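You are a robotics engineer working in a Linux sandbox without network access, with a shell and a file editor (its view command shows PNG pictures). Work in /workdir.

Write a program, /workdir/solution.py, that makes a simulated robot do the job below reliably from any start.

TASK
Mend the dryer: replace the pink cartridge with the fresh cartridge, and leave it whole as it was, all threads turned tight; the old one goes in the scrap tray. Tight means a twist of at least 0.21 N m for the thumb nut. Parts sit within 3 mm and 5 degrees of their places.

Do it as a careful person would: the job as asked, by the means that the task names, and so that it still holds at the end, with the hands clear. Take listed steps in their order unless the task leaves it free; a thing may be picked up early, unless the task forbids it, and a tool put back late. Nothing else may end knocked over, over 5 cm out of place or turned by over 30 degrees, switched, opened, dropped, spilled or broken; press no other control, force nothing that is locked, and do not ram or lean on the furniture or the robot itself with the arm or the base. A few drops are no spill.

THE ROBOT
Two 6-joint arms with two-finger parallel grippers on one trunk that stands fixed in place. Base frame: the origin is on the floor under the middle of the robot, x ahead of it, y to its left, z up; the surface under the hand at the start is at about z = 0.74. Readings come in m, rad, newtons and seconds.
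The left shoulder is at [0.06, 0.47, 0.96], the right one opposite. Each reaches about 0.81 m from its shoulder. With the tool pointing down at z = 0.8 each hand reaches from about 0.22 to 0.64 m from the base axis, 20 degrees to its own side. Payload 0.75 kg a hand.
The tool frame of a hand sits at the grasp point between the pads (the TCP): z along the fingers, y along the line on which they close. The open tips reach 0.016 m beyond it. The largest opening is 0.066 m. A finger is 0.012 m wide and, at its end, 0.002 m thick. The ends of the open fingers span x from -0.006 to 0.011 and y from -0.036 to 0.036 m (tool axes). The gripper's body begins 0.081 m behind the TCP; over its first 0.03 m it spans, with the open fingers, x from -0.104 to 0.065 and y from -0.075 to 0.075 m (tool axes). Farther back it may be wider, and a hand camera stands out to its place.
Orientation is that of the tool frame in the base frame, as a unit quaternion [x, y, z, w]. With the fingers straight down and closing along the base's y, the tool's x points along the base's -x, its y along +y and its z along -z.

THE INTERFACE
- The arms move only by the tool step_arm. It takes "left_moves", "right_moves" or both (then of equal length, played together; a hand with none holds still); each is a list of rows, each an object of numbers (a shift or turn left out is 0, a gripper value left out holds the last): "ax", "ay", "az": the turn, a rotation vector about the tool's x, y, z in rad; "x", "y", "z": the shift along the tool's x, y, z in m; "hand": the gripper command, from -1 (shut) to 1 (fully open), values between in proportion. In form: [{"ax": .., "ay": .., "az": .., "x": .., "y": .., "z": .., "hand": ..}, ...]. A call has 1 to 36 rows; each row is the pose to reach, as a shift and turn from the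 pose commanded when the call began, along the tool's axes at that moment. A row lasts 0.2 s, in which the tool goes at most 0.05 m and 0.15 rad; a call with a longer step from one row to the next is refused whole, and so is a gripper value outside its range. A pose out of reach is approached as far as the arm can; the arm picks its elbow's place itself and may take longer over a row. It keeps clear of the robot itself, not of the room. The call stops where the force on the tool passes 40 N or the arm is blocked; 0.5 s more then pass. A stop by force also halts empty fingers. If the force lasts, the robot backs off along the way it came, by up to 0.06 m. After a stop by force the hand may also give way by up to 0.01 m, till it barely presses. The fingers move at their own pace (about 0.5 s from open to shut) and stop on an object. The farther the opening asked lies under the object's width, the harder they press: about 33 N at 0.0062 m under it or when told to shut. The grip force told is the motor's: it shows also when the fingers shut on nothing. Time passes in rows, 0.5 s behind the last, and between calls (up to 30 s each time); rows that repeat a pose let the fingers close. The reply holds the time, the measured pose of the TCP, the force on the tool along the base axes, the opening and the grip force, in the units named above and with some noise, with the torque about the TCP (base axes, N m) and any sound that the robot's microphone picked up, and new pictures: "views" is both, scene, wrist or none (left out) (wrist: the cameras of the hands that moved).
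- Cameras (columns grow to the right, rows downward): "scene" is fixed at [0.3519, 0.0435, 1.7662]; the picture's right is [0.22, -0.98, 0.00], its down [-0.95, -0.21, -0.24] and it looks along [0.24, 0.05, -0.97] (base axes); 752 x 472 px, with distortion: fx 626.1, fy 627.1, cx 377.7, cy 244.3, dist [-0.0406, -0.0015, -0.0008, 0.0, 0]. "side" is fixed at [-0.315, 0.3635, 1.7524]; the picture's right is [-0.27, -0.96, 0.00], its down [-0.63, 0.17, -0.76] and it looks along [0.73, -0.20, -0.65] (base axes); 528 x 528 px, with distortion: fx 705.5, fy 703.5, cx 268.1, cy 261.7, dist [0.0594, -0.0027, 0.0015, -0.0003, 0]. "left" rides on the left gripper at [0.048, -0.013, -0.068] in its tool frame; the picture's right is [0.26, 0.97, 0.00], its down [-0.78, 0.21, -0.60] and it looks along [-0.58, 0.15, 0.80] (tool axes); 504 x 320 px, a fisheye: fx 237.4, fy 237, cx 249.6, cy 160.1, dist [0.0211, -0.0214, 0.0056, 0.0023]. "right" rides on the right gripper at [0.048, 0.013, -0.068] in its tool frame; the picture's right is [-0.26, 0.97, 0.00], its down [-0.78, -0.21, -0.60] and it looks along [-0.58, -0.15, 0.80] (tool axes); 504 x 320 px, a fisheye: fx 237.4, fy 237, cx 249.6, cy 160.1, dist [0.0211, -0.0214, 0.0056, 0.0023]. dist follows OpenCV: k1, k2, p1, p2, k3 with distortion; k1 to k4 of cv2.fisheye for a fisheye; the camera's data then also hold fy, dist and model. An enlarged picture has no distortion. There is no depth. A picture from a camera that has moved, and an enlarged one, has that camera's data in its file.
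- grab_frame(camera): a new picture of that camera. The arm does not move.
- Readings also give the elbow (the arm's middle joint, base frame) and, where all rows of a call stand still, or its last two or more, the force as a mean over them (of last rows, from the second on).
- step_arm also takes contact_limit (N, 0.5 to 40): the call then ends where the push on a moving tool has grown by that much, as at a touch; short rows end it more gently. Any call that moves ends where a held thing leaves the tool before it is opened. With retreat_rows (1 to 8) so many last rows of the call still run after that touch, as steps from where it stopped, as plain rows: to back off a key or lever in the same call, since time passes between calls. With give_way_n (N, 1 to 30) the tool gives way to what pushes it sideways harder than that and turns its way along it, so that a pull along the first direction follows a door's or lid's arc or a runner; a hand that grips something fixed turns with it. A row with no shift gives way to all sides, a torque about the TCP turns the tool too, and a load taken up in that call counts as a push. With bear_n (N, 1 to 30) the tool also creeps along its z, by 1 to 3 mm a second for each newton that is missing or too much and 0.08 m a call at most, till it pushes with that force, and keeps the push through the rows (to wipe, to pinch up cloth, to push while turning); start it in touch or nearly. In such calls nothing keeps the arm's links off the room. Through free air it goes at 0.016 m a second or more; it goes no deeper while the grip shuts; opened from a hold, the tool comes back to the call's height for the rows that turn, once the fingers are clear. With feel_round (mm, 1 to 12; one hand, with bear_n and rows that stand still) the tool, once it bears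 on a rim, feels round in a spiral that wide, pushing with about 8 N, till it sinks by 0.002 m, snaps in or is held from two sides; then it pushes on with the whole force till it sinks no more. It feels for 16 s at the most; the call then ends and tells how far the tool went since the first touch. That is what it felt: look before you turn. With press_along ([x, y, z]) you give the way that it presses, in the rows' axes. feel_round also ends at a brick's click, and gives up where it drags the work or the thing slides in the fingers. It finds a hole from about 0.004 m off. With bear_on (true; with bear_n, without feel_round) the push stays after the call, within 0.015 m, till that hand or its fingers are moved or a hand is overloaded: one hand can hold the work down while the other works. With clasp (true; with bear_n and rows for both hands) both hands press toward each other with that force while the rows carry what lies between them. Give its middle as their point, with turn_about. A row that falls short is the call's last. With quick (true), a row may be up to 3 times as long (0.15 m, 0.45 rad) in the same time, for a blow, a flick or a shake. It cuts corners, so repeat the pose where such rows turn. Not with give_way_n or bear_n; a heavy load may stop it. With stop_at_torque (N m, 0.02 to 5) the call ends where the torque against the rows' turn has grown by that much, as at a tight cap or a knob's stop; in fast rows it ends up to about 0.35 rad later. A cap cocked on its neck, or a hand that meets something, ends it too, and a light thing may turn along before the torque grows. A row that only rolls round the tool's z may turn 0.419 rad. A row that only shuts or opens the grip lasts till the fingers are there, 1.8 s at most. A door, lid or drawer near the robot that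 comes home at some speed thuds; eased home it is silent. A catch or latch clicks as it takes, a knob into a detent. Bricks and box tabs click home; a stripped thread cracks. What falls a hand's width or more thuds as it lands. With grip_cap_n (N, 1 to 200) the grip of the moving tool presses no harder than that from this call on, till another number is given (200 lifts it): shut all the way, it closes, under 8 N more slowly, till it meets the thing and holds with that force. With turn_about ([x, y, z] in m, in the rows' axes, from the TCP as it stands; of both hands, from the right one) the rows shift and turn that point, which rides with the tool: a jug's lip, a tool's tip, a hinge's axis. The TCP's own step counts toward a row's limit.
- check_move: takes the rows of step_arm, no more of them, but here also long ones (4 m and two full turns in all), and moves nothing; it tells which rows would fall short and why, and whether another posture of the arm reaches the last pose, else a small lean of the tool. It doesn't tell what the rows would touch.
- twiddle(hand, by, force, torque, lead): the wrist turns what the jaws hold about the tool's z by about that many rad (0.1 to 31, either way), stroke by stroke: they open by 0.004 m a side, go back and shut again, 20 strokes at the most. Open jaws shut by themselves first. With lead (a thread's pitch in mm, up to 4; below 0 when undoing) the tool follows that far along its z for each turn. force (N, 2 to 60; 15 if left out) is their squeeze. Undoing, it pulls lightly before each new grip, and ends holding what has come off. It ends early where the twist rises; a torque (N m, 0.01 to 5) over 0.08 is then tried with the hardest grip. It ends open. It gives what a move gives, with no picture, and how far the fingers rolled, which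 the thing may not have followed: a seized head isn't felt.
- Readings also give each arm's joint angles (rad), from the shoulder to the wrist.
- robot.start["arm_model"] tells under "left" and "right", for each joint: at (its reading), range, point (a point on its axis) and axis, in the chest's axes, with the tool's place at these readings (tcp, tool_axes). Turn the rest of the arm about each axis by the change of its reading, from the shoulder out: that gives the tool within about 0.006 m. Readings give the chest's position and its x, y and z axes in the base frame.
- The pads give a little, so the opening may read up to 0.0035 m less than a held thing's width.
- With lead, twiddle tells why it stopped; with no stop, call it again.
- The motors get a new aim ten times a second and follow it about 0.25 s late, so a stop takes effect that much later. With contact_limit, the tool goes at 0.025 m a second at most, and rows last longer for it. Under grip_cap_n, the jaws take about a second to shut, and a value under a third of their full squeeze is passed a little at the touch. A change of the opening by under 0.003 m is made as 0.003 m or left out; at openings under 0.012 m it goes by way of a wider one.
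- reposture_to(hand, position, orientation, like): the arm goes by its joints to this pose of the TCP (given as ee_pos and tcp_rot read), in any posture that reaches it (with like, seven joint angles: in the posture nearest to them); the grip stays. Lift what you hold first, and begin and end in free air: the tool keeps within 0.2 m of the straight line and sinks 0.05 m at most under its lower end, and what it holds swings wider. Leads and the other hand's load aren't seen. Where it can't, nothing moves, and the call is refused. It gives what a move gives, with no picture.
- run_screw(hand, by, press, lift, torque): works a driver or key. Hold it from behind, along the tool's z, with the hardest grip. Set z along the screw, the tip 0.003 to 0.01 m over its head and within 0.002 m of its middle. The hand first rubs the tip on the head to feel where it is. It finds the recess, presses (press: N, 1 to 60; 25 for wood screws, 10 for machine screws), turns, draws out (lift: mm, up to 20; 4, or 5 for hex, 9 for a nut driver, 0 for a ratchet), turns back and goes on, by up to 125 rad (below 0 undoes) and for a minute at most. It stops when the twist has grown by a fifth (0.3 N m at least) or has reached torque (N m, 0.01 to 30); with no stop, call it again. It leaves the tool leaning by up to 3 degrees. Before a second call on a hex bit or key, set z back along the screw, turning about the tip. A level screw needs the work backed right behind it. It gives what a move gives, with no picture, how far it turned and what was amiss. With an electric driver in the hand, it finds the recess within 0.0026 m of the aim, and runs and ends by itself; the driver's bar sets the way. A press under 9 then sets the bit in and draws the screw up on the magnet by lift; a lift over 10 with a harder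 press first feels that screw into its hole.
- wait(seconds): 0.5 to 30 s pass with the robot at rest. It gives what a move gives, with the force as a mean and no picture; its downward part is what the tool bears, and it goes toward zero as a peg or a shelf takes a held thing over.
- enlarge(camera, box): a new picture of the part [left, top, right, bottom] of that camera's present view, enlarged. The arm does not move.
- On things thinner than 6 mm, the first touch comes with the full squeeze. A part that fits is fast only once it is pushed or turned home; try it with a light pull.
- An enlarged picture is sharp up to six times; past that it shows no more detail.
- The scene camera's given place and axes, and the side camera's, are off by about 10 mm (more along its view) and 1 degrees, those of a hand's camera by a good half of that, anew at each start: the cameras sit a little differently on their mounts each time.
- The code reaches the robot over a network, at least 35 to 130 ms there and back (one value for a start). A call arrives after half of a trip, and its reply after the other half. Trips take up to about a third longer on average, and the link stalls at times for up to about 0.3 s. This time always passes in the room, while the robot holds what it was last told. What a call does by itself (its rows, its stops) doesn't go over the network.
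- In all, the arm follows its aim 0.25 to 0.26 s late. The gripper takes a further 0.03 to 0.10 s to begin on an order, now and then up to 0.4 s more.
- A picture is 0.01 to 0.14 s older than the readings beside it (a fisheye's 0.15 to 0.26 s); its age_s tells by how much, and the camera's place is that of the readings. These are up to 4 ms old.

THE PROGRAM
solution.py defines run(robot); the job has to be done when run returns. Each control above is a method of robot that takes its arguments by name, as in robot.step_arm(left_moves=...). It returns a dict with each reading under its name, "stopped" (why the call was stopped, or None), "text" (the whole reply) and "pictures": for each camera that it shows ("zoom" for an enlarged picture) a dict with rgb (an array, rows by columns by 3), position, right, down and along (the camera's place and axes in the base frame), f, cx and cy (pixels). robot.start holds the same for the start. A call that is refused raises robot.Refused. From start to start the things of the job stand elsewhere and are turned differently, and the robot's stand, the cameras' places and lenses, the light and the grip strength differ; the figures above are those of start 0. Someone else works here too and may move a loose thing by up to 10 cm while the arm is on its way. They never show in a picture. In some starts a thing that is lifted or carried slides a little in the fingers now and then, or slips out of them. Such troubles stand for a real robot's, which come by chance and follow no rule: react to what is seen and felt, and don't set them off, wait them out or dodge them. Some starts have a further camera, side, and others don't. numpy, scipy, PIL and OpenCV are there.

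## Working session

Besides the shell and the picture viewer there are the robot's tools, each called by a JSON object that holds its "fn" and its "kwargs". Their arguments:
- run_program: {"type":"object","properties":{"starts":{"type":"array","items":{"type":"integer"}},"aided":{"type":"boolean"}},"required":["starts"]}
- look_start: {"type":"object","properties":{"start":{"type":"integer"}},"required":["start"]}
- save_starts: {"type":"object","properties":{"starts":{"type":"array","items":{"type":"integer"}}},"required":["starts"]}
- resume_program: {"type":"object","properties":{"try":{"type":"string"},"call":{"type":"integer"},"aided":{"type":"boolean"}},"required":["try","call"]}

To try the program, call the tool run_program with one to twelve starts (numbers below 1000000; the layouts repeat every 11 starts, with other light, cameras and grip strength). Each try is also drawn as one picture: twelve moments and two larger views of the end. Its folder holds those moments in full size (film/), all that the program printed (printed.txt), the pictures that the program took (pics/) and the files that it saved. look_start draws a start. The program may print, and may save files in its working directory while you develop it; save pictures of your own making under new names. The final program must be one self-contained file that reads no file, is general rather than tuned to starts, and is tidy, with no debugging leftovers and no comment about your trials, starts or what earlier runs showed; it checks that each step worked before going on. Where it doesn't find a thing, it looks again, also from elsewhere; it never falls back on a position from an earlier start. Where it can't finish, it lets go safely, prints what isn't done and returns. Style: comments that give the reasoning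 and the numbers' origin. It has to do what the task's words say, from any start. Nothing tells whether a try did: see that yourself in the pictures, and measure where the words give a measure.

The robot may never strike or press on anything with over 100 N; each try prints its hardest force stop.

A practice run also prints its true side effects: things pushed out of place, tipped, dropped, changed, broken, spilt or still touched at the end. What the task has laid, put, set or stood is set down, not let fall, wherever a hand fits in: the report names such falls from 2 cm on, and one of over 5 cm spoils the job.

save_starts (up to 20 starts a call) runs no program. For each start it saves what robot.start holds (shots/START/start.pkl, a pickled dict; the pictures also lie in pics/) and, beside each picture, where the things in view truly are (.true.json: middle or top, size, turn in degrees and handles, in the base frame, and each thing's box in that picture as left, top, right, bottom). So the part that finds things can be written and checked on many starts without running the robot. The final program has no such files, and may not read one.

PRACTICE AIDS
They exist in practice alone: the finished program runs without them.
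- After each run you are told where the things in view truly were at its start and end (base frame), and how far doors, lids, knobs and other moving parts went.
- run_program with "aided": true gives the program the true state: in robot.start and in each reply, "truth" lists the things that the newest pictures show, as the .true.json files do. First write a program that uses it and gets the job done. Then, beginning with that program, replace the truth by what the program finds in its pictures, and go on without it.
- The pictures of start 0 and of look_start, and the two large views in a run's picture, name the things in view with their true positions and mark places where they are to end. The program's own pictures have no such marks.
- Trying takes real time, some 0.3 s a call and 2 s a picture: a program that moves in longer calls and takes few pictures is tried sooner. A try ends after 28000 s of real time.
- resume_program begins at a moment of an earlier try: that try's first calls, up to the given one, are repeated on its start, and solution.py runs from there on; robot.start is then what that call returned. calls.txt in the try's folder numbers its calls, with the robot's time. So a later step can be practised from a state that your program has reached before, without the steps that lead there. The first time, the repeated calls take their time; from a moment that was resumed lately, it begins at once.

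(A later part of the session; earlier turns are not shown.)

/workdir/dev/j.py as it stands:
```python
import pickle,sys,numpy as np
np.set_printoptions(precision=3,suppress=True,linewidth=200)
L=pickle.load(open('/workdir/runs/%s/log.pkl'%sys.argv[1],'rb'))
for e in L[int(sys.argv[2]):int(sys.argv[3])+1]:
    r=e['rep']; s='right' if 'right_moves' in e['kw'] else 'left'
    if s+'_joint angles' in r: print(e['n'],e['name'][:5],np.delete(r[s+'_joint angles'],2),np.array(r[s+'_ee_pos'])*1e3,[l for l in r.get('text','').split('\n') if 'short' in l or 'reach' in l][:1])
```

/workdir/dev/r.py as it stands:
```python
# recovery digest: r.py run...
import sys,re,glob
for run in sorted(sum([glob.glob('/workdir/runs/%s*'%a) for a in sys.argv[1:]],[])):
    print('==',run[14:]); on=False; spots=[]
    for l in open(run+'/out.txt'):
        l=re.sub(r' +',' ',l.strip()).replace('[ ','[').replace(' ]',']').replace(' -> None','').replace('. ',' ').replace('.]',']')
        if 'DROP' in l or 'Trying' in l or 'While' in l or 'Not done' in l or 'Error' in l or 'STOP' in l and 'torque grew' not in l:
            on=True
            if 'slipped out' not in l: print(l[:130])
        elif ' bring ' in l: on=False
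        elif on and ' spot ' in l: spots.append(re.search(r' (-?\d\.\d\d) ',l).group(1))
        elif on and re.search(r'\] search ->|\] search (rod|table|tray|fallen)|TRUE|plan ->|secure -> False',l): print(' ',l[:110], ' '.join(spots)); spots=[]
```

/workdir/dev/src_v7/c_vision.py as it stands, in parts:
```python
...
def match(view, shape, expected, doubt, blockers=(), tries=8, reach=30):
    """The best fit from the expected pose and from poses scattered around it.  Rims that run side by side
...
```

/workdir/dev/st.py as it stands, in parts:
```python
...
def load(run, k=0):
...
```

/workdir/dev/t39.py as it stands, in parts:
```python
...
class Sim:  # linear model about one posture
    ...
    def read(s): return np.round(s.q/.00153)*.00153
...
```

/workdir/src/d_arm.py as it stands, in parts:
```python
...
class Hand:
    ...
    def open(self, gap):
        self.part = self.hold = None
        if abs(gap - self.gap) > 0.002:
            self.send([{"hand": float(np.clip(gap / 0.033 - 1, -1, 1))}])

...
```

{"fn": "run_program", "kwargs": {"starts": [55,56,57,58,59,60,61,62,63,64,65,70]}}

```text
start 55: the program ran to its end; ended at 1190 s after 696 calls; force stops 0; side effects: none; picture: runs/040_start55/film.png
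truly, at the start (base frame, m): fresh cartridge middle [0.66, 0.149, 0.777], turned 43.0 degrees; clear jacket middle [0.556, 0.228, 0.809], turned -45.0 degrees; dryer lid middle [0.556, 0.228, 0.862], turned -45.0 degrees; thumb nut middle [0.556, 0.228, 0.884], turned -45.0 degrees; pink cartridge middle [0.556, 0.228, 0.808], turned -45.0 degrees; gel tray top [0.602, -0.074, 0.744], turned -33.0 degrees; scrap tray middle [0.602, -0.074, 0.757], turned -33.0 degrees
truly, at the end (base frame, m): fresh cartridge middle [0.556, 0.228, 0.808], turned 33.0 degrees; clear jacket middle [0.556, 0.228, 0.809], turned -49.0 degrees; dryer lid middle [0.557, 0.228, 0.862], turned -48.0 degrees; thumb nut middle [0.556, 0.228, 0.884], turned -27.0 degrees; pink cartridge middle [0.602, -0.075, 0.781], turned -101.0 degrees; gel tray top [0.602, -0.074, 0.744], turned -33.0 degrees; safety goggles middle [0.45, 0.73, 0.777], turned -30.0 degrees
Trying again: the nut is not where it was
cpu 295

start 56: the program ran to its end; ended at 928 s after 577 calls; force stops 0; side effects: none; picture: runs/040_start56/film.png
truly, at the start (base frame, m): fresh cartridge middle [0.631, 0.107, 0.777], turned 78.0 degrees; clear jacket middle [0.556, 0.228, 0.809], turned -45.0 degrees; dryer lid middle [0.556, 0.228, 0.862], turned -45.0 degrees; thumb nut middle [0.556, 0.228, 0.884], turned -45.0 degrees; pink cartridge middle [0.556, 0.228, 0.808], turned -45.0 degrees; gel tray top [0.458, 0.056, 0.744], turned -7.0 degrees; scrap tray middle [0.458, 0.056, 0.757], turned -7.0 degrees
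truly, at the end (base frame, m): fresh cartridge middle [0.556, 0.228, 0.808], turned 117.0 degrees; clear jacket middle [0.556, 0.228, 0.809], turned -46.0 degrees; dryer lid middle [0.557, 0.228, 0.862], turned -52.0 degrees; thumb nut middle [0.556, 0.228, 0.884], turned -144.0 degrees; pink cartridge middle [0.465, 0.056, 0.781], turned -80.0 degrees; gel tray top [0.458, 0.056, 0.744], turned -7.0 degrees; safety goggles middle [0.45, 0.73, 0.777], turned -30.0 degrees
cpu 245

start 57: the program ran to its end; ended at 1107 s after 631 calls; force stops 0; side effects: none; picture: runs/040_start57/film.png
truly, at the start (base frame, m): fresh cartridge middle [0.654, 0.139, 0.777], turned -158.0 degrees; clear jacket middle [0.556, 0.228, 0.809], turned -45.0 degrees; dryer lid middle [0.556, 0.228, 0.862], turned -45.0 degrees; thumb nut middle [0.556, 0.228, 0.884], turned -45.0 degrees; pink cartridge middle [0.556, 0.228, 0.808], turned -45.0 degrees; gel tray top [0.596, -0.128, 0.744], turned -65.0 degrees; leaflet middle [0.716, 0.435, 0.873], turned -40.0 degrees; scrap tray middle [0.596, -0.128, 0.757], turned -65.0 degrees
truly, at the end (base frame, m): fresh cartridge middle [0.556, 0.229, 0.808], turned -54.0 degrees; clear jacket middle [0.557, 0.228, 0.809], turned -48.0 degrees; dryer lid middle [0.556, 0.229, 0.862], turned -49.0 degrees; thumb nut middle [0.556, 0.228, 0.884], turned -135.0 degrees; pink cartridge middle [0.593, -0.129, 0.781], turned -98.0 degrees; gel tray top [0.596, -0.128, 0.744], turned -65.0 degrees; safety goggles middle [0.45, 0.73, 0.777], turned -30.0 degrees
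cpu 339

start 58: the program ran to its end; ended at 846 s after 516 calls; force stops 0; side effects: none; picture: runs/040_start58/film.png
truly, at the start (base frame, m): fresh cartridge middle [0.384, 0.252, 0.777], turned -173.0 degrees; clear jacket middle [0.45, 0.334, 0.809], turned -45.0 degrees; dryer lid middle [0.45, 0.334, 0.862], turned -45.0 degrees; thumb nut middle [0.45, 0.334, 0.884], turned -45.0 degrees; pink cartridge middle [0.45, 0.334, 0.808], turned -45.0 degrees; gel tray top [0.346, 0.027, 0.744], turned -31.0 degrees; leaflet middle [0.581, 0.511, 0.873], turned -30.0 degrees
truly, at the end (base frame, m): fresh cartridge middle [0.45, 0.334, 0.808], turned -97.0 degrees; clear jacket middle [0.451, 0.334, 0.809], turned -17.0 degrees; dryer lid middle [0.451, 0.334, 0.862], turned -41.0 degrees; thumb nut middle [0.45, 0.334, 0.884], turned -133.0 degrees; pink cartridge middle [0.347, 0.027, 0.781], turned -112.0 degrees; gel tray top [0.346, 0.027, 0.744], turned -31.0 degrees; safety goggles middle [0.344, 0.836, 0.777], turned -30.0 degrees; leaflet middle [0.581, 0.511, 0.873], turned -30.0 degrees
cpu 198

start 59: the program ran to its end; ended at 1130 s after 644 calls; force stops 0; side effects: none; picture: runs/040_start59/film.png
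truly, at the start (base frame, m): fresh cartridge middle [0.48, 0.187, 0.777], turned -4.0 degrees; clear jacket middle [0.486, 0.299, 0.809], turned -45.0 degrees; dryer lid middle [0.486, 0.299, 0.862], turned -45.0 degrees; thumb nut middle [0.486, 0.299, 0.884], turned -45.0 degrees; pink cartridge middle [0.486, 0.299, 0.808], turned -45.0 degrees; gel tray top [0.504, -0.008, 0.744], turned -64.0 degrees; leaflet middle [0.674, 0.347, 0.873], turned -48.0 degrees
truly, at the end (base frame, m): fresh cartridge middle [0.486, 0.299, 0.808], turned 37.0 degrees; clear jacket middle [0.487, 0.299, 0.809], turned -49.0 degrees; dryer lid middle [0.486, 0.299, 0.862], turned 16.0 degrees; thumb nut middle [0.486, 0.299, 0.884], turned -60.0 degrees; pink cartridge middle [0.503, -0.003, 0.781], turned -74.0 degrees; gel tray top [0.504, -0.008, 0.744], turned -64.0 degrees; safety goggles middle [0.38, 0.801, 0.777], turned -30.0 degrees
Trying again: the lid slipped out
Trying again: the nut is not where it was
cpu 306

start 60: the program ran to its end; ended at 1110 s after 617 calls; force stops 0; side effects: none; picture: runs/040_start60/film.png
truly, at the start (base frame, m): fresh cartridge middle [0.69, 0.167, 0.777], turned -118.0 degrees; clear jacket middle [0.556, 0.229, 0.809], turned -45.0 degrees; dryer lid middle [0.556, 0.229, 0.862], turned -45.0 degrees; thumb nut middle [0.556, 0.229, 0.884], turned -45.0 degrees; pink cartridge middle [0.556, 0.229, 0.808], turned -45.0 degrees; gel tray top [0.496, -0.007, 0.744], turned 160.0 degrees; scrap tray middle [0.496, -0.007, 0.757], turned 160.0 degrees
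truly, at the end (base frame, m): fresh cartridge middle [0.556, 0.229, 0.808], turned 107.0 degrees; clear jacket middle [0.556, 0.228, 0.809], turned -48.0 degrees; dryer lid middle [0.557, 0.229, 0.862], turned -47.0 degrees; thumb nut middle [0.556, 0.229, 0.884], turned -162.0 degrees; pink cartridge middle [0.494, -0.009, 0.781], turned -99.0 degrees; gel tray top [0.496, -0.007, 0.744], turned 160.0 degrees; safety goggles middle [0.45, 0.731, 0.777], turned -30.0 degrees
cpu 290

start 61: the program ran to its end; ended at 939 s after 555 calls; force stops 0; side effects: none; picture: runs/040_start61/film.png
truly, at the start (base frame, m): fresh cartridge middle [0.598, 0.15, 0.777], turned -13.0 degrees; clear jacket middle [0.486, 0.299, 0.809], turned -45.0 degrees; dryer lid middle [0.486, 0.299, 0.862], turned -45.0 degrees; thumb nut middle [0.486, 0.299, 0.884], turned -45.0 degrees; pink cartridge middle [0.486, 0.299, 0.808], turned -45.0 degrees; gel tray top [0.518, -0.041, 0.744], turned -74.0 degrees; scrap tray middle [0.518, -0.041, 0.757], turned -74.0 degrees
truly, at the end (base frame, m): fresh cartridge middle [0.486, 0.299, 0.808], turned -5.0 degrees; clear jacket middle [0.486, 0.299, 0.809], turned -47.0 degrees; dryer lid middle [0.486, 0.299, 0.862], turned -44.0 degrees; thumb nut middle [0.486, 0.299, 0.884], turned -165.0 degrees; pink cartridge middle [0.517, -0.036, 0.781], turned -27.0 degrees; gel tray top [0.518, -0.041, 0.744], turned -74.0 degrees; safety goggles middle [0.38, 0.801, 0.777], turned -30.0 degrees; leaflet middle [0.599, 0.446, 0.873], turned -35.0 degrees
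cpu 218

start 62: the program ran to its end; ended at 1017 s after 598 calls; force stops 0; side effects: none; picture: runs/040_start62/film.png
truly, at the start (base frame, m): fresh cartridge middle [0.597, 0.191, 0.777], turned -87.0 degrees; clear jacket middle [0.556, 0.299, 0.809], turned -45.0 degrees; dryer lid middle [0.556, 0.299, 0.862], turned -45.0 degrees; thumb nut middle [0.556, 0.299, 0.884], turned -45.0 degrees; pink cartridge middle [0.556, 0.299, 0.808], turned -45.0 degrees; gel tray top [0.467, -0.019, 0.744], turned -71.0 degrees
truly, at the end (base frame, m): fresh cartridge middle [0.556, 0.298, 0.808], turned -63.0 degrees; clear jacket middle [0.557, 0.299, 0.809], turned -47.0 degrees; dryer lid middle [0.557, 0.299, 0.862], turned -44.0 degrees; thumb nut middle [0.556, 0.299, 0.884], turned -135.0 degrees; pink cartridge middle [0.473, -0.031, 0.781], turned -43.0 degrees; gel tray top [0.467, -0.019, 0.744], turned -71.0 degrees; safety goggles middle [0.45, 0.801, 0.777], turned -30.0 degrees
Trying again: something is in the way of the pink cartridge
Trying again: the pink cartridge is not where it was
cpu 250

start 63: the program ran to its end; ended at 1024 s after 591 calls; force stops 0; side effects: none; picture: runs/040_start63/film.png
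truly, at the start (base frame, m): fresh cartridge middle [0.6, 0.137, 0.777], turned 135.0 degrees; clear jacket middle [0.521, 0.264, 0.809], turned -45.0 degrees; dryer lid middle [0.521, 0.264, 0.862], turned -45.0 degrees; thumb nut middle [0.521, 0.264, 0.884], turned -45.0 degrees; pink cartridge middle [0.521, 0.264, 0.808], turned -45.0 degrees; gel tray top [0.404, 0.055, 0.744], turned -47.0 degrees; scrap tray middle [0.404, 0.055, 0.757], turned -47.0 degrees; leaflet middle [0.66, 0.371, 0.873], turned -44.0 degrees
truly, at the end (base frame, m): fresh cartridge middle [0.521, 0.263, 0.808], turned -126.0 degrees; clear jacket middle [0.521, 0.263, 0.809], turned -46.0 degrees; dryer lid middle [0.522, 0.264, 0.862], turned -46.0 degrees; thumb nut middle [0.521, 0.264, 0.884], turned -131.0 degrees; pink cartridge middle [0.418, 0.055, 0.781], turned -100.0 degrees; gel tray top [0.405, 0.055, 0.744], turned -47.0 degrees; safety goggles middle [0.415, 0.766, 0.777], turned -30.0 degrees
Trying again: the fresh cartridge slipped out
cpu 301

start 64: the program ran to its end; ended at 855 s after 511 calls; force stops 0; side effects: none; picture: runs/040_start64/film.png
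truly, at the start (base frame, m): fresh cartridge middle [0.525, 0.191, 0.777], turned 134.0 degrees; clear jacket middle [0.486, 0.299, 0.809], turned -45.0 degrees; dryer lid middle [0.486, 0.299, 0.862], turned -45.0 degrees; thumb nut middle [0.486, 0.299, 0.884], turned -45.0 degrees; pink cartridge middle [0.486, 0.299, 0.808], turned -45.0 degrees; gel tray top [0.437, -0.027, 0.744], turned -74.0 degrees; scrap tray middle [0.437, -0.027, 0.757], turned -74.0 degrees
truly, at the end (base frame, m): fresh cartridge middle [0.486, 0.3, 0.808], turned 145.0 degrees; clear jacket middle [0.486, 0.299, 0.809], turned -44.0 degrees; dryer lid middle [0.486, 0.299, 0.862], turned -66.0 degrees; thumb nut middle [0.486, 0.299, 0.884], turned -137.0 degrees; pink cartridge middle [0.426, -0.012, 0.781], turned -77.0 degrees; gel tray top [0.437, -0.027, 0.744], turned -74.0 degrees; safety goggles middle [0.38, 0.801, 0.777], turned -30.0 degrees
Trying again: the lid is not where it was
cpu 215

start 65: the program ran to its end; ended at 896 s after 560 calls; force stops 0; side effects: none; picture: runs/040_start65/film.png
truly, at the start (base frame, m): fresh cartridge middle [0.641, 0.179, 0.777], turned 68.0 degrees; clear jacket middle [0.521, 0.264, 0.809], turned -45.0 degrees; dryer lid middle [0.521, 0.264, 0.862], turned -45.0 degrees; thumb nut middle [0.521, 0.264, 0.884], turned -45.0 degrees; pink cartridge middle [0.521, 0.264, 0.808], turned -45.0 degrees; gel tray top [0.381, 0.04, 0.744], turned -20.0 degrees; scrap tray middle [0.381, 0.04, 0.757], turned -20.0 degrees
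truly, at the end (base frame, m): fresh cartridge middle [0.522, 0.264, 0.808], turned 130.0 degrees; clear jacket middle [0.521, 0.264, 0.809], turned -45.0 degrees; dryer lid middle [0.522, 0.264, 0.862], turned -46.0 degrees; thumb nut middle [0.521, 0.264, 0.884], turned -131.0 degrees; pink cartridge middle [0.382, 0.04, 0.781], turned -90.0 degrees; gel tray top [0.381, 0.04, 0.744], turned -20.0 degrees; safety goggles middle [0.415, 0.766, 0.777], turned -30.0 degrees; leaflet middle [0.653, 0.46, 0.873], turned -56.0 degrees
cpu 200

start 70: the program ran to its end; ended at 973 s after 574 calls; force stops 0; side effects: none; picture: runs/040_start70/film.png
truly, at the start (base frame, m): fresh cartridge middle [0.48, 0.187, 0.777], turned -4.0 degrees; clear jacket middle [0.486, 0.299, 0.809], turned -45.0 degrees; dryer lid middle [0.486, 0.299, 0.862], turned -45.0 degrees; thumb nut middle [0.486, 0.299, 0.884], turned -45.0 degrees; pink cartridge middle [0.486, 0.299, 0.808], turned -45.0 degrees; gel tray top [0.504, -0.008, 0.744], turned -64.0 degrees; scrap tray middle [0.504, -0.008, 0.757], turned -64.0 degrees
truly, at the end (base frame, m): fresh cartridge middle [0.485, 0.299, 0.808], turned 38.0 degrees; clear jacket middle [0.486, 0.298, 0.809], turned -45.0 degrees; dryer lid middle [0.486, 0.299, 0.862], turned -46.0 degrees; thumb nut middle [0.486, 0.299, 0.884], turned -133.0 degrees; pink cartridge middle [0.512, 0.002, 0.781], turned -81.0 degrees; gel tray top [0.504, -0.008, 0.744], turned -64.0 degrees; safety goggles middle [0.38, 0.801, 0.777], turned -30.0 degrees
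cpu 257
```

```bash
cd /workdir/dev; for r in ../runs/040*; do echo ${r##*/} $(grep -h 'tighten ->' $r/out.txt); done; python3 r.py 040; grep -n -B28 -A40 'something is in the way' ../runs/040_start62/out.txt | cut -c1-220
```

```text
040_start55 [692] tighten -> True 0.465 (18s)
040_start56 [573] tighten -> True 0.40499999999999997 (20s)
040_start57 [627] tighten -> True 0.33999999999999997 (16s)
040_start58 [512] tighten -> True 0.345 (21s)
040_start59 [640] tighten -> True 0.355 (16s)
040_start60 [613] tighten -> True 0.48 (18s)
040_start61 [551] tighten -> True 0.34500000000000003 (19s)
040_start62 [594] tighten -> True 0.33999999999999997 (17s)
040_start63 [587] tighten -> True 0.375 (19s)
040_start64 [507] tighten -> True 0.35 (18s)
040_start65 [556] tighten -> True 0.33999999999999997 (18s)
040_start70 [570] tighten -> True 0.355 (18s)
== 040_start55
Trying again: the nut is not where it was
  [527] search -> True table [606 354 748] tilt 0 (4s) 0.52
  [527] plan -> Leg(0.87 left lean 0 rod[556.8 232.5 875.5]) 
== 040_start56
== 040_start57
== 040_start58
== 040_start59
[403] STOP stopped in row 6 (left hand): the held thing left the tool; the commanded pose is now the measured one
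  [408] search -> True fallen [371 390 764] tilt 136 LEANING (8s) 0.43
  [408] plan -> Leg(4.75 left lean 105 fallen[426.7 540 765.7]) (4s) 
  [448] search -> True table [417 532 754] tilt 0 (9s) 0.44
  [448] plan -> Leg(0.07 left lean 0 rod[486 296.7 848]) 
Trying again: the nut is not where it was
  [508] search -> True table [403 466 748] tilt 0 (3s) 0.62
  [508] plan -> Leg(0.07 left lean 0 rod[486 296.7 875.5]) 
== 040_start60
== 040_start61
== 040_start62
Trying again: something is in the way of the pink cartridge
  [228] search -> True table [487 151 778] tilt 0 0.64
  [228] plan -> Leg(1.27 left lean 15 tray[472.1 -20 744]) (4s) 
Trying again: the pink cartridge is not where it was
  [237] search -> True table [434 98 778] tilt 0 0.64
  [237] plan -> Leg(1.47 left lean 15 tray[472.1 -20 744]) (6s) 
== 040_start63
[240] STOP stopped in row 11 (left hand): the held thing left the tool; the commanded pose is now the measured one
  [246] search -> True fallen [570 126 760] tilt 90 (15s) 0.62
  [246] plan -> Leg(12.71 left lean -55 table[440 200 740]) (10s) 
  [282] plan -> Leg(0.19 left lean 0 rod[523 268.2 771]) 
== 040_start64
Trying again: the lid is not where it was
  [325] search -> True table [281 326 754] tilt 0 (10s) 0.58
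  [325] plan -> Leg(0.06 left lean 0 rod[485.5 301.9 848]) 
== 040_start65
== 040_start70
65-    [156] sight_part -> None jacket [-0.6  0.1 23.7] tilt 0.0 err [-0.4  1.9 -2.4  4.6 -1.9 -1.6] 
66-      [162] fit jacket 0.50 [ 0.1  0.5 -0.1  0.4]
67-    [162] sight_hold -> True pinch [ 3.2  0.1 12.9] tilt [ 0.5 -0.4] gap 53.9 
68-[162 t280] set_down L table[360. 180. 740.]
69-      [165] fit jacket 0.48 [-0.1  0.2  0.3  0.2]
70-    [165] sight_hold -> True pinch [ 3.1  0.1 13. ] tilt [ 0.7 -0.4] gap 53.9 
71-    [168] lower -> True foot [-195.4 -123.2   14.8] tilt [-0.2  0.1] dz  lat  
72-    [176] lower -> False foot [-193.5 -125.5   -0.2] tilt [-0.9  1. ] dz 3.8 3.2 2.8 4.2 0.8 0.2 -0.1 0.1 lat 0.6 0.2 1.2 2.3 1.4 2.3 3.7 3.6 
73-      [181] fit jacket 0.46 [-1.9 -2.4 -1.6  1.2]
74-    [181] sight_part -> None jacket [-193.9 -125.6   -0. ] tilt 0.0 err [ 2.   3.1 -2.1  3.3 -2.7 -0.9] 
75-[181 t307] bring pink tray
76-    [181] plan -> Leg(1.75 left lean 10 tray[458.4  -3.8 744. ])  
77-[181 t307] pick pink left lean 10
78-      [184] fit base 0.54 [1.6 0.2 0.4 0. ]
79-    [184] sight_dryer -> True err [-0.96  0.31 -2.19  4.62 -1.93 -1.69] 
80-      [184] fit cart 0.54 [-0.1  0.3 -0.4  0.3]
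81-    [184] sight_part -> None pink [-0.3  0.  31.5] tilt 0.0 err [-0.9  0.3 -2.2  4.6 -1.9 -1.7] 
82-      [190] fit base 0.52 [ 0.5 -0.1  0.1  0.1]
83-    [190] sight_dryer -> True err [-1.17 -0.09 -2.03  4.54 -2.06 -2.07] 
84-      [190] fit cart 0.48 [-0.  -0.1  0.   0.4]
85-    [190] sight_part -> None pink [-0.4 -0.  31.4] tilt 0.0 err [-1.1 -0.1 -2.   4.5 -2.1 -2.1] 
86-      [194] fit cart 0.54 [ 0.   0.8 -0.   0.4]
87-    [194] sight_hold -> True pinch [ 3.5  0.1 11.1] tilt [-9.8 -0.3] gap 38.9 
88-[194 t333] set_down L tray[458.4  -3.8 744. ]
89-      [197] fit cart 0.59 [-0.1 -0.1  0.3  0.1]
90-    [197] sight_hold -> True pinch [ 3.4  0.1 11.4] tilt [-9.7 -0.3] gap 38.4 
91-    [198] tray_has_moved -> False  
92-    [203] lower -> False foot [ -96.  -308.    47.6] tilt [-0.5  0.8] dz -1.0 -0.3 0.6 lat 2.9 2.9 1.7 
93:Trying again: something is in the way of the pink cartridge
94-[203 t356] get_clear L pink
95-      [206] fit cart 0.59 [-0.1 -0.1 -0.1  0.1]
96-    [206] sight_hold -> True pinch [ 3.5  0.  11.4] tilt [-9.8 -0.2] gap 38.4 
97-[206 t359] set_down L table[480. 160. 740.]
98-      [209] fit cart 0.60 [ 0.1 -0.  -0.1  0. ]
99-    [209] sight_hold -> True pinch [ 3.6  0.1 11.3] tilt [-9.7 -0.3] gap 38.2 
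100-    [212] lower -> True foot [ -74.6 -143.2   14.5] tilt [-0.2  0.1] dz  lat  
101-    [219] lower -> False foot [ -73.2 -143.6   -1.9] tilt [-1.3  0.4] dz 4.7 6.0 4.9 0.3 0.2 0.2 0.1 lat 1.4 1.8 1.1 0.0 1.9 2.4 2.6 
102-      [224] fit cart 0.51 [ 2.3 -2.1 -0.3  1.1]
103-    [224] sight_part -> None pink [ -73.4 -144.2   -0.1] tilt 0.1 err [ 0.2  0.7 -0.7  3.6 -2.6 -2. ] 
104-[224 t398] get_clear R pink
105-[224 t398] search pink
106-      [228] spot pink cartridge 0.64 [487. 145. 794.] tilt 1
107-    [228] search -> True table [487. 151. 778.] tilt 0  
108-    [228] plan -> Leg(1.27 left lean 15 tray[472.1 -20.  744. ])  (4s)
109-[228 t407] pick pink left lean 15
110-      [232] fit cart 0.02 [-9.3 -0.1 -1.6  0.2]
111-      [232] fit cart 0.07 [-34.8   1.5  14.5   0.5]
112-Trying again: the pink cartridge is not where it was
113-[232 t423] get_clear L pink
114-[233 t427] get_clear R pink
115-[233 t427] search pink
116-      [237] spot pink cartridge 0.64 [434.  92. 792.] tilt 1
117-    [237] search -> True table [434.  98. 778.] tilt 0  
118-    [237] plan -> Leg(1.47 left lean 15 tray[472.1 -20.  744. ])  (6s)
119-[237 t434] pick pink left lean 15
120-      [241] fit cart 0.47 [14.5 -3.3 -2.8  0.5]
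121-    [241] sight_part -> None pink [-124.8 -193.5   -0.2] tilt 0.0 err [ 2.2  0.9 -0.7  3.  -3.1 -1.4] 
122-      [247] fit cart 0.56 [0.4 1.5 1.3 0.1]
123-    [247] sight_part -> None pink [-124.4 -193.4   -0.1] tilt 0.0 err [ 0.9  0.7 -0.9  3.  -3.  -1.3] 
124-      [251] fit cart 0.60 [ 0.4 -0.6 -0.9  0.3]
125-    [251] sight_hold -> True pinch [ 4.   0.  13.1] tilt [-14.8  -0.2] gap 38.7 
126-[251 t466] set_down L tray[472.1 -20.  744. ]
127-      [254] fit cart 0.60 [ 0.1 -0.1  0.   0. ]
128-    [254] sight_hold -> True pinch [ 4.1  0.1 13.2] tilt [-14.8  -0.2] gap 38.7 
129-    [255] tray_has_moved -> False  
130-    [259] lower -> True foot [ -84.2 -322.1   16.6] tilt [ 0.3 -0.2] dz  lat  
131-    [265] lower -> False foot [ -82.6 -324.8    4.7] tilt [-0.1  0.1] dz 8.0 3.6 0.2 0.2 -0.1 -0.0 lat 0.9 2.6 3.1 0.7 2.7 2.8 
132-      [270] fit cart 0.40 [ 0.2 -2.4 -3.4  2.4]
133-    [270] sight_part -> None pink [ -81.5 -325.2    4. ] tilt 0.1 err [ 0.1  2.6 -3.1  3.2 -3.7 -1. ] 
```

```bash
cd /workdir/dev; python3 j.py 040_start62 194 206; python3 - <<'E'
import pickle,numpy as np
np.set_printoptions(precision=3,suppress=True,linewidth=200)
L=pickle.load(open('/workdir/runs/040_start62/log.pkl','rb'))
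for e in L[197:205]:
    r=e['rep']
    if 'left_ft_force' in r: print(e['n'],r['left_ft_force'], [ {k:round(v,4) for k,v in row.items()} for row in e['kw'].get('left_moves',[])][-1:], len(e['kw'].get('left_moves',[])))
E
cat fl.py | head
```

```text
195 step_ [ 0.853  0.997  0.663  0.065  1.29  -0.007] [459.4  -6.2 851. ] []
196 wait [ 0.853  0.997  0.663  0.065  1.29  -0.007] [459.4  -6.1 850.9] []
199 step_ [ 0.846  0.991  0.66   0.086  1.318 -0.014] [456.5  -3.6 855.2] []
200 step_ [ 0.846  0.97   0.705  0.091  1.243 -0.023] [460.7  -8.5 855.2] []
201 step_ [ 0.846  0.967  0.709  0.091  1.241 -0.023] [460.7  -8.4 856.2] []
202 step_ [ 0.846  0.96   0.719  0.091  1.239 -0.023] [460.   -7.5 856.5] []
203 step_ [ 0.846  0.96   0.723  0.091  1.234 -0.023] [460.1  -7.7 855.9] []
204 step_ [ 0.846  0.939  0.661  0.091  1.312 -0.017] [459.4  -7.9 887.2] []
205 wait [ 0.846  0.937  0.66   0.091  1.312 -0.017] [459.6  -7.9 887.7] []
199 [2.9, -3.3, -6.0] [{'x': -0.0033, 'y': -0.0007, 'z': -0.0159, 'ax': 0.0199, 'ay': -0.016, 'az': -0.0044}] 3
200 [8.0, -10.4, -2.7] [{'x': -0.0033, 'y': 0.0005, 'z': 0.0066, 'ax': 0.0003, 'ay': -0.0351, 'az': 0.001}] 2
201 [9.6, -11.1, -3.1] [{'x': 0.0004, 'y': -0.0043, 'z': -0.0031}] 2
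202 [11.9, -13.6, -3.2] [{'x': 0.0006, 'y': -0.0001, 'z': -0.0}] 2
203 [10.6, -10.9, -2.1] [{'x': 0.0007, 'y': 0.0001, 'z': 0.0031}] 2
204 [0.8, -1.9, -6.6] [{'x': -0.0111, 'y': -0.0032, 'z': -0.0359, 'ax': 0.0002, 'ay': -0.0189, 'az': 0.0017}] 5
# fl.py run a b: readings per call
from tools import *
import sys
from scipy.spatial.transform import Rotation
for e in loadlog('/workdir/runs/'+sys.argv[1]):
    if int(sys.argv[2])<=e['n']<=int(sys.argv[3]) and e['name']=='step_arm':
        s='left' if 'left_moves' in e['kw'] else 'right'; r=e['rep']; rows=e['kw'][s+'_moves']; R=Rotation.from_quat(r[s+'_tcp_rot']).as_matrix()
        print(e['n'],s[0],len(rows),{k:round(v*1e3,1) for k,v in rows[-1].items() if k in('x','y','z','hand')},(np.array(r[s+'_ee_pos'])*1e3).round(1),'F',r[s+'_ft_force'],'gap %.1f'%(r[s+'_finger_gap']*1e3),'xz %.2f yz %.2f'%(R[2,0],R[2,1]),'STOP'*bool(r['stopped']))
```

```bash
cd /workdir/dev; cat > t101.py <<'E'
import pickle,glob,re,sys,numpy as np
rows=[]
for r in sorted(sum([glob.glob('/workdir/runs/%s*'%a) for a in sys.argv[1:]],[])):
    L=pickle.load(open(r+'/log.pkl','rb')); ctx=''
    for l in open(r+'/out.txt'):
        m=re.match(r'\[\d+ t\d+\] (\w+) (\S+)',l)
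        if m: ctx=m.group(1)
        m=re.match(r'\s+\[(\d+)\] lower -> False foot \[(.*?)\]',l)
        if m:
            e=L[int(m.group(1))]; s='left' if 'left_moves' in e['kw'] else 'right'
            if s+'_ft_force' in e['rep']: rows.append((e['rep'][s+'_ft_force'][2],r[14:],m.group(1),ctx,m.group(2),e['rep'][s+'_joint angles'][3]))
rows.sort(); print(len(rows),np.percentile([r[0] for r in rows],[1,5,25,50,75,95,99]))
for r in rows[:25]: print(r)
E
python3 t101.py 038 039 040
```

```text
558 [ 1.042  3.67   7.8   11.3   14.675 18.215 20.515]
(-2.5, '038_start34', '255', 'set_down', '-190.6 -310.3    3.1', 1.218)
(-2.1, '040_start62', '203', 'set_down', ' -96.  -308.    47.6', 0.723)
(-0.7, '040_start60', '252', 'set_down', ' -61.6 -238.3    4.4', 1.04)
(0.2, '039_start44', '297', 'set_down', ' -54.1 -134.4   -4.3', 1.518)
(0.4, '040_start55', '275', 'set_down', '  46.3 -299.     3.7', 0.761)
(0.7, '039_start46', '269', 'set_down', '  50.  -351.9    5.1', 0.983)
(1.3, '038_start40', '235', 'set_down', '-105.6 -300.7    5.2', 0.831)
(1.4, '040_start65', '260', 'set_down', '   0.3 -122.4   -2.1', 1.056)
(1.7, '039_start45', '273', 'set_down', '-190.5 -307.5   -5.8', 1.304)
(1.8, '039_start50', '235', 'set_down', '  30.3 -347.6    4.7', 0.777)
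(1.9, '038_start39', '245', 'set_down', '  31.7 -342.3    4.4', 0.785)
(1.9, '039_start44', '262', 'set_down', '  47.5 -297.6    3.1', 0.956)
(1.9, '039_start51', '208', 'set_down', ' -99.7 -304.7    4.9', 0.719)
(2.0, '038_start37', '207', 'set_down', '   3.5 -294.6    5.6', 0.426)
(2.1, '040_start57', '225', 'set_down', '-174.7 -291.5    1. ', 0.663)
(2.2, '040_start70', '250', 'set_down', '  24.6 -298.6    3.2', 0.925)
(2.4, '040_start62', '265', 'set_down', ' -82.6 -324.8    4.7', 0.705)
(2.5, '040_start55', '311', 'set_down', ' -53.1 -132.9   -3.9', 1.515)
(2.9, '038_start30', '1713', 'mount', ' -0.4   0.1 149.6', 1.204)
(2.9, '040_start60', '499', 'mount', ' -0.9  -0.3 142. ', 0.86)
(3.1, '038_start30', '857', 'mount', '  1.4   0.7 150.5', 1.269)
(3.1, '039_start50', '199', 'set_down', '  -2.3 -180.7    0.7', 1.038)
(3.1, '040_start61', '248', 'set_down', '  30.3 -335.3    4.5', 0.86)
(3.3, '038_start30', '2463', 'mount', '  3.6   0.9 150.5', 1.353)
(3.3, '038_start42', '218', 'set_down', ' -63.5 -308.     0.1', 0.71)
```

```bash
cd /workdir/dev; cat >> t101.py <<'E'
z=sorted([(float(r[4].split()[-1]),)+r for r in rows if r[3]=='set_down'],reverse=True)
print(len(z),np.percentile([r[0] for r in z],[1,5,25,50,75,95,99]))
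for r in z[:14]: print(r)
E
python3 t101.py 033 034 038 039 040 | tail -15
```

```text
247 [-4.116 -2.    -0.55   0.5    1.5    5.17  21.488]
(47.6, -2.1, '040_start62', '203', 'set_down', ' -96.  -308.    47.6', 0.723)
(30.1, 1.0, '034_start24', '516', 'set_down', '-160.6 -361.7   30.1', 0.96)
(22.5, 14.3, '040_start59', '442', 'set_down', '-56.7 243.3  22.5', 2.349)
(20.3, 16.6, '040_start70', '207', 'set_down', '-123.9 -200.9   20.3', 1.487)
(10.7, 7.1, '040_start63', '277', 'set_down', '-80.7 -70.3  10.7', 1.883)
(6.7, 7.5, '038_start34', '222', 'set_down', ' -95.6 -166.4    6.7', 1.089)
(6.5, 11.5, '034_start23', '198', 'set_down', ' -98.  -174.2    6.5', 1.004)
(6.2, 7.8, '040_start56', '211', 'set_down', ' -92.6 -175.3    6.2', 0.883)
(6.0, 5.6, '038_start35', '266', 'set_down', '  46.  -353.1    6. ', 1.108)
(6.0, 4.6, '039_start45', '227', 'set_down', ' -99.3 -168.     6. ', 0.906)
(5.6, 14.2, '034_start25', '196', 'set_down', '-100.6 -310.1    5.6', 1.215)
(5.6, 2.0, '038_start37', '207', 'set_down', '   3.5 -294.6    5.6', 0.426)
(5.2, 1.3, '038_start40', '235', 'set_down', '-105.6 -300.7    5.2', 0.831)
(5.1, 4.1, '039_start48', '237', 'set_down', '   5.7 -290.     5.1', 0.459)
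```

```bash
cd /workdir/dev; grep -n -B14 -A12 '\[207\] lower' ../runs/040_start70/out.txt | cut -c1-200; python3 fl.py 040_start70 196 214; python3 j.py 040_start70 196 214;  grep -n -B6 -A6 '\[516\] lower' ../runs/034_start24/out.txt | cut -c1-200
```

```text
82-    [184] sight_dryer -> True err [-0.35  2.29 -0.57  1.19  1.04 -0.99] 
83-      [184] fit cart 0.56 [ 0.   0.4 -0.6  0.3]
84-    [184] sight_part -> None pink [-0.3  0.  31.8] tilt 0.0 err [-0.3  2.3 -0.6  1.2  1.  -1. ] 
85-      [190] fit base 0.64 [ 0.  -0.3  0.1  0.1]
86-    [190] sight_dryer -> True err [-0.11  2.42 -0.31  1.08  1.03 -0.96] 
87-      [190] fit cart 0.48 [-0.  -0.1  0.1  0.2]
88-    [190] sight_part -> None pink [-0.2  0.  31.6] tilt 0.0 err [-0.1  2.4 -0.3  1.1  1.  -1. ] 
89-      [197] fit cart 0.52 [ 0.2 -0.2  0.2  0.2]
90-    [197] sight_hold -> True pinch [ 3.2  0.  13. ] tilt [ 1.1 -0.3] gap 39.1 
91-      [200] fit cart 0.53 [-0.  0. -0.  0.]
92-    [200] sight_hold -> True pinch [ 3.2  0.  13. ] tilt [ 1.1 -0.3] gap 39.1 
93-[200 t367] set_down L table[360. 100. 740.]
94-      [203] fit cart 0.56 [0.  0.  0.1 0.1]
95-    [203] sight_hold -> True pinch [ 3.2  0.  13.1] tilt [ 1.1 -0.3] gap 39.1 
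96:    [207] lower -> False foot [-123.9 -200.9   20.3] tilt [-0.5  0.6] dz 0.0 lat 1.6 
97-      [212] fit cart 0.53 [-0.7 -0.3 -1.9  0.7]
98-    [212] sight_part -> None pink [-124.1 -200.6    0.1] tilt 0.0 err [ 0.6  1.1 -1.6  1.7  0.8 -0.9] 
99-    [212] plan -> Leg(1.14 right lean 25 tray[508.6  -1.2 744. ])  (5s)
100-[212 t385] pick pink right lean 25
101-      [216] fit fingers 0.73 [-6.6 -4.8  6.4  0.2]
102-      [220] fit cart 0.57 [-1.5 -0.1  3.   1.3]
103-    [220] sight_part -> None pink [-123.9 -200.3    0.1] tilt 0.1 err [-1.6 -2.9  1.2  1.2  0.5  0.1] 
104-      [228] fit cart 0.61 [ 1.5 -0.2  0.2  0.1]
105-    [228] sight_part -> None pink [-124.3 -200.     0.1] tilt 0.1 err [-0.8 -3.6  1.3  1.2  0.5  0.3] 
106-      [233] fit cart 0.61 [ 0.2  0.2 -0.2  0. ]
107-    [233] sight_hold -> True pinch [ 3.3  0.1 12.5] tilt [-24.4  -0.1] gap 37.4 
108-[233 t437] set_down R tray[508.6  -1.2 744. ]
198 l 2 {'x': -0.8, 'y': -4.0, 'z': -6.8} [489.9 297.1 965.5] F [1.2, 0.0, -6.1] gap 39.1 xz 0.01 yz -0.01 
201 l 17 {'x': 54.0, 'y': -230.3, 'z': 147.3} [363.6  91.4 839.5] F [0.5, -1.5, 3.0] gap 39.1 xz -0.01 yz 0.01 
204 l 2 {'x': 3.5, 'y': 1.1, 'z': 3.9} [362.8  94.8 833.5] F [-1.7, 1.3, 1.2] gap 39.1 xz -0.01 yz -0.00 
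205 l 2 {'x': 0.3, 'y': -0.2, 'z': 8.3} [362.9  95.2 827.6] F [-0.5, -1.4, 5.0] gap 38.4 xz -0.01 yz -0.00 
206 l 2 {'x': 0.1, 'y': -0.3, 'z': 6.0} [363.2  94.4 827.7] F [1.1, -2.0, 14.7] gap 38.4 xz -0.01 yz -0.00 
207 l 2 {'x': 1.2, 'y': -3.6, 'z': 2.0} [363.3  94.3 827.7] F [1.8, -0.3, 16.6] gap 38.4 xz -0.02 yz -0.00 
208 l 2 {'x': -5.7, 'y': 2.3, 'z': -15.5} [363.3  94.3 827.9] F [1.5, -3.0, 2.3] gap 38.4 xz -0.02 yz -0.00 
209 l 1 {'hand': 1000.0} [363.3  94.3 827.9] F [-1.5, 1.8, 1.3] gap 66.0 xz -0.02 yz -0.00 
210 l 6 {'x': -3.8, 'y': -0.3, 'z': -51.7} [361.5  97.2 869.7] F [1.5, -0.8, -4.5] gap 66.0 xz -0.01 yz -0.00 
213 l 21 {'x': 187.6, 'y': 264.5, 'z': -219.2} [ 444.5  410.4 1085.4] F [10.3, -1.6, 4.6] gap 66.0 xz -0.02 yz -0.03 
214 l 10 {'x': 146.1, 'y': 184.3, 'z': 7.9} [ 320.8  615.5 1067.7] F [6.6, 2.6, 3.8] gap 66.0 xz -0.01 yz -0.03 
196 wait [0.377 0.396 1.358 0.014 1.401 0.01 ] [489.7 296.9 960. ] []
198 step_ [0.377 0.393 1.342 0.014 1.421 0.014] [489.9 297.1 965.5] []
199 wait [0.377 0.393 1.34  0.016 1.421 0.014] [490.  297.  965.9] []
201 step_ [ 0.901  0.588  1.459 -0.017  1.082  0.024] [363.6  91.4 839.5] []
202 wait [ 0.901  0.588  1.459 -0.017  1.082  0.024] [363.5  91.6 839.2] []
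204 step_ [0.89  0.592 1.473 0.003 1.07  0.014] [362.8  94.8 833.5] []
205 step_ [0.89  0.6   1.48  0.003 1.054 0.014] [362.9  95.2 827.6] []
206 step_ [0.89  0.599 1.484 0.005 1.045 0.014] [363.2  94.4 827.7] []
207 step_ [0.89  0.597 1.487 0.005 1.038 0.014] [363.3  94.3 827.7] []
208 step_ [0.89  0.595 1.489 0.005 1.038 0.014] [363.3  94.3 827.9] []
209 step_ [0.89  0.595 1.489 0.003 1.038 0.014] [363.3  94.3 827.9] []
210 step_ [0.89  0.525 1.457 0.002 1.147 0.016] [361.5  97.2 869.7] []
211 wait [0.89  0.525 1.456 0.002 1.147 0.016] [361.6  97.  870.2] []
213 step_ [0.136 0.091 1.374 0.035 1.656 0.017] [ 444.5  410.4 1085.4] []
214 step_ [-0.529 -0.209  1.775  0.03   1.562  0.005] [ 320.8  615.5 1067.7] []
264-      [504] fit cart 0.49 [-0.1 -0.2  0.3  0.1]
265-    [504] sight_hold -> True pinch [ 2.8  0.3 18.1] tilt [57.2  2.3] gap 37.6 
266-[504 t1263] set_down L fallen[ 393.5 -126.5  760.4]
267-      [508] fit cart 0.59 [ 1.2 -0.9  1.2  1.9]
268-    [508] sight_hold -> True pinch [ 3.2  0.3 18.3] tilt [57.3  1.1] gap 37.4 
269-    [510] lower -> True foot [-161.9 -357.7   35. ] tilt [40.5 40.6] dz  lat  
270:    [516] lower -> False foot [-160.6 -361.7   30.1] tilt [40.6 40.4] dz 2.6 2.2 -0.0 -0.1 0.0 0.2 lat 1.5 2.0 0.1 1.7 1.8 2.4 
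271-[519 t1288] search fresh
272-      [523] spot fresh cartridge 0.69 [ 421. -116.  780.] tilt 89
273-    [523] search -> True fallen [ 419. -113.  760.] tilt 90  (16s)
274-    [523] plan -> Leg(6.90 right lean -55 table[340. -60. 740.])  (10s)
275-[523 t1311] pick fresh right lean -55
276-      [526] fit cart 0.61 [-5.6  3.  11.2  4.4]
```

```bash
cd /workdir/dev; cat ../src/[a-z]_*.py > /tmp/f.py; python3 - <<'E'
import ast,re,collections
s=open('/tmp/f.py').read(); t=ast.parse(s)
cnt=collections.Counter(re.findall(r'[A-Za-z_]\w*',re.sub(r'#.*','',s)))
for n in ast.walk(t):
    if isinstance(n,(ast.FunctionDef,ast.ClassDef)) and cnt[n.name]<2: print('unused def',n.name)
    if isinstance(n,ast.FunctionDef):
        names=[x.id for x in ast.walk(n) if isinstance(x,ast.Name) and isinstance(x.ctx,ast.Load)]
        for a in n.args.args:
            if a.arg not in names and a.arg not in('self','cls'): print('unused arg',n.name,a.arg)
        for x in ast.walk(n):
            if isinstance(x,ast.Name) and isinstance(x.ctx,ast.Store) and x.id not in names and x.id!='_': print('unused var',n.name,x.id)
        if n.args.defaults: print('   defaults',n.name,[a.arg for a in n.args.args[-len(n.args.defaults):]], cnt[n.name]-1)
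    if isinstance(n,ast.Attribute) and isinstance(n.ctx,ast.Store) and cnt[n.attr]<2: print('unused attr',n.attr)
for n in t.body:
    if isinstance(n,ast.Assign):
        for x in ast.walk(n):
            if isinstance(x,ast.Name) and isinstance(x.ctx,ast.Store) and cnt[x.id]<2: print('unused const',x.id)
E
grep -n 'raised(\|islands(\|Fit(\|\.scene\b' /tmp/f.py | cut -c1-150
```

```text
   defaults frame ['rotation', 'position'] 36
   defaults standing ['yaw'] 7
   defaults lathe ['ink', 'sides', 'clear'] 38
   defaults block ['ink', 'rounding'] 12
   defaults fingers ['whole'] 16
   defaults outline ['spacing'] 6
   defaults match ['blockers', 'tries', 'reach'] 6
   defaults tool_axes ['lean'] 4
   defaults __init__ ['ink', 'clear'] 10
   defaults raised ['inked'] 2
   defaults __init__ ['rests', 'stages'] 10
   defaults shape ['pose'] 45
   defaults middle ['pose'] 34
   defaults misses ['sight'] 2
   defaults resting ['tilt', 'heading'] 4
   defaults __init__ ['pose'] 10
   defaults corrected ['error'] 4
   defaults look ['half_width', 'below'] 9
   defaults in_the_way ['others'] 3
   defaults sight ['others', 'anchor'] 9
   defaults line ['stride'] 17
   defaults creep ['pressing'] 2
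   defaults settle ['point', 'within'] 5
   defaults roll ['stride'] 12
   defaults hidden ['margin'] 4
   defaults islands ['count'] 4
   defaults find ['yaws'] 5
   defaults loose ['but'] 3
   defaults things ['but', 'dryer'] 22
unused arg lift part
   defaults hover ['heading'] 5
   defaults sight_dryer ['but'] 2
   defaults wind_to ['stride'] 6
126:    def raised(self, height, inked=True):
365:            return Fit(pose, doubt, 0.0)
383:    return Fit(pose, inv(firmness), support.sum() / (len(support) + 5) - 0.004 * strayed - 0.015 * max(0, strayed - 16))
408:    best = Fit(expected, doubt, 0.0)
586:            fit = Fit(carried(fit.pose, there, frame(expected[:3, :3], there[:3, 3])), both, fit.score)
818:    def islands(self, mask, radius, height, count=3):
1220:        self.scene = View(robot.start["pictures"]["scene"]).pose
1225:        return View(self.robot.enlarge(camera="scene", box=[0, 0, width, height])["pictures"]["zoom"], self.scene)
1253:                + [piece.raised(part.seat) for part in (self.lid, self.nut) for piece in part.upper])
1256:        tray = top.find(TRAY, top.islands(top.yellow, 0.06, 0.02, 1), np.arange(8) * np.pi / 8)
1263:        places = top.islands(top.azure & apart, 0.02, 0.04) + top.islands(pale & apart, 0.02, 0.06, 2)
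1273:                self.dryer = top.find(self.whole_dryer(), top.islands(slate, 0.05, 0.024), np.arange(8) * np.pi / 8)
1316:            self.scene = self.survey.view.pose = moved(self.scene, (foot - seen[:3, 3]) * (1, 1, 0))
1339:            shape = BASE + [piece.raised(self.lid.seat) for piece in LID]
```

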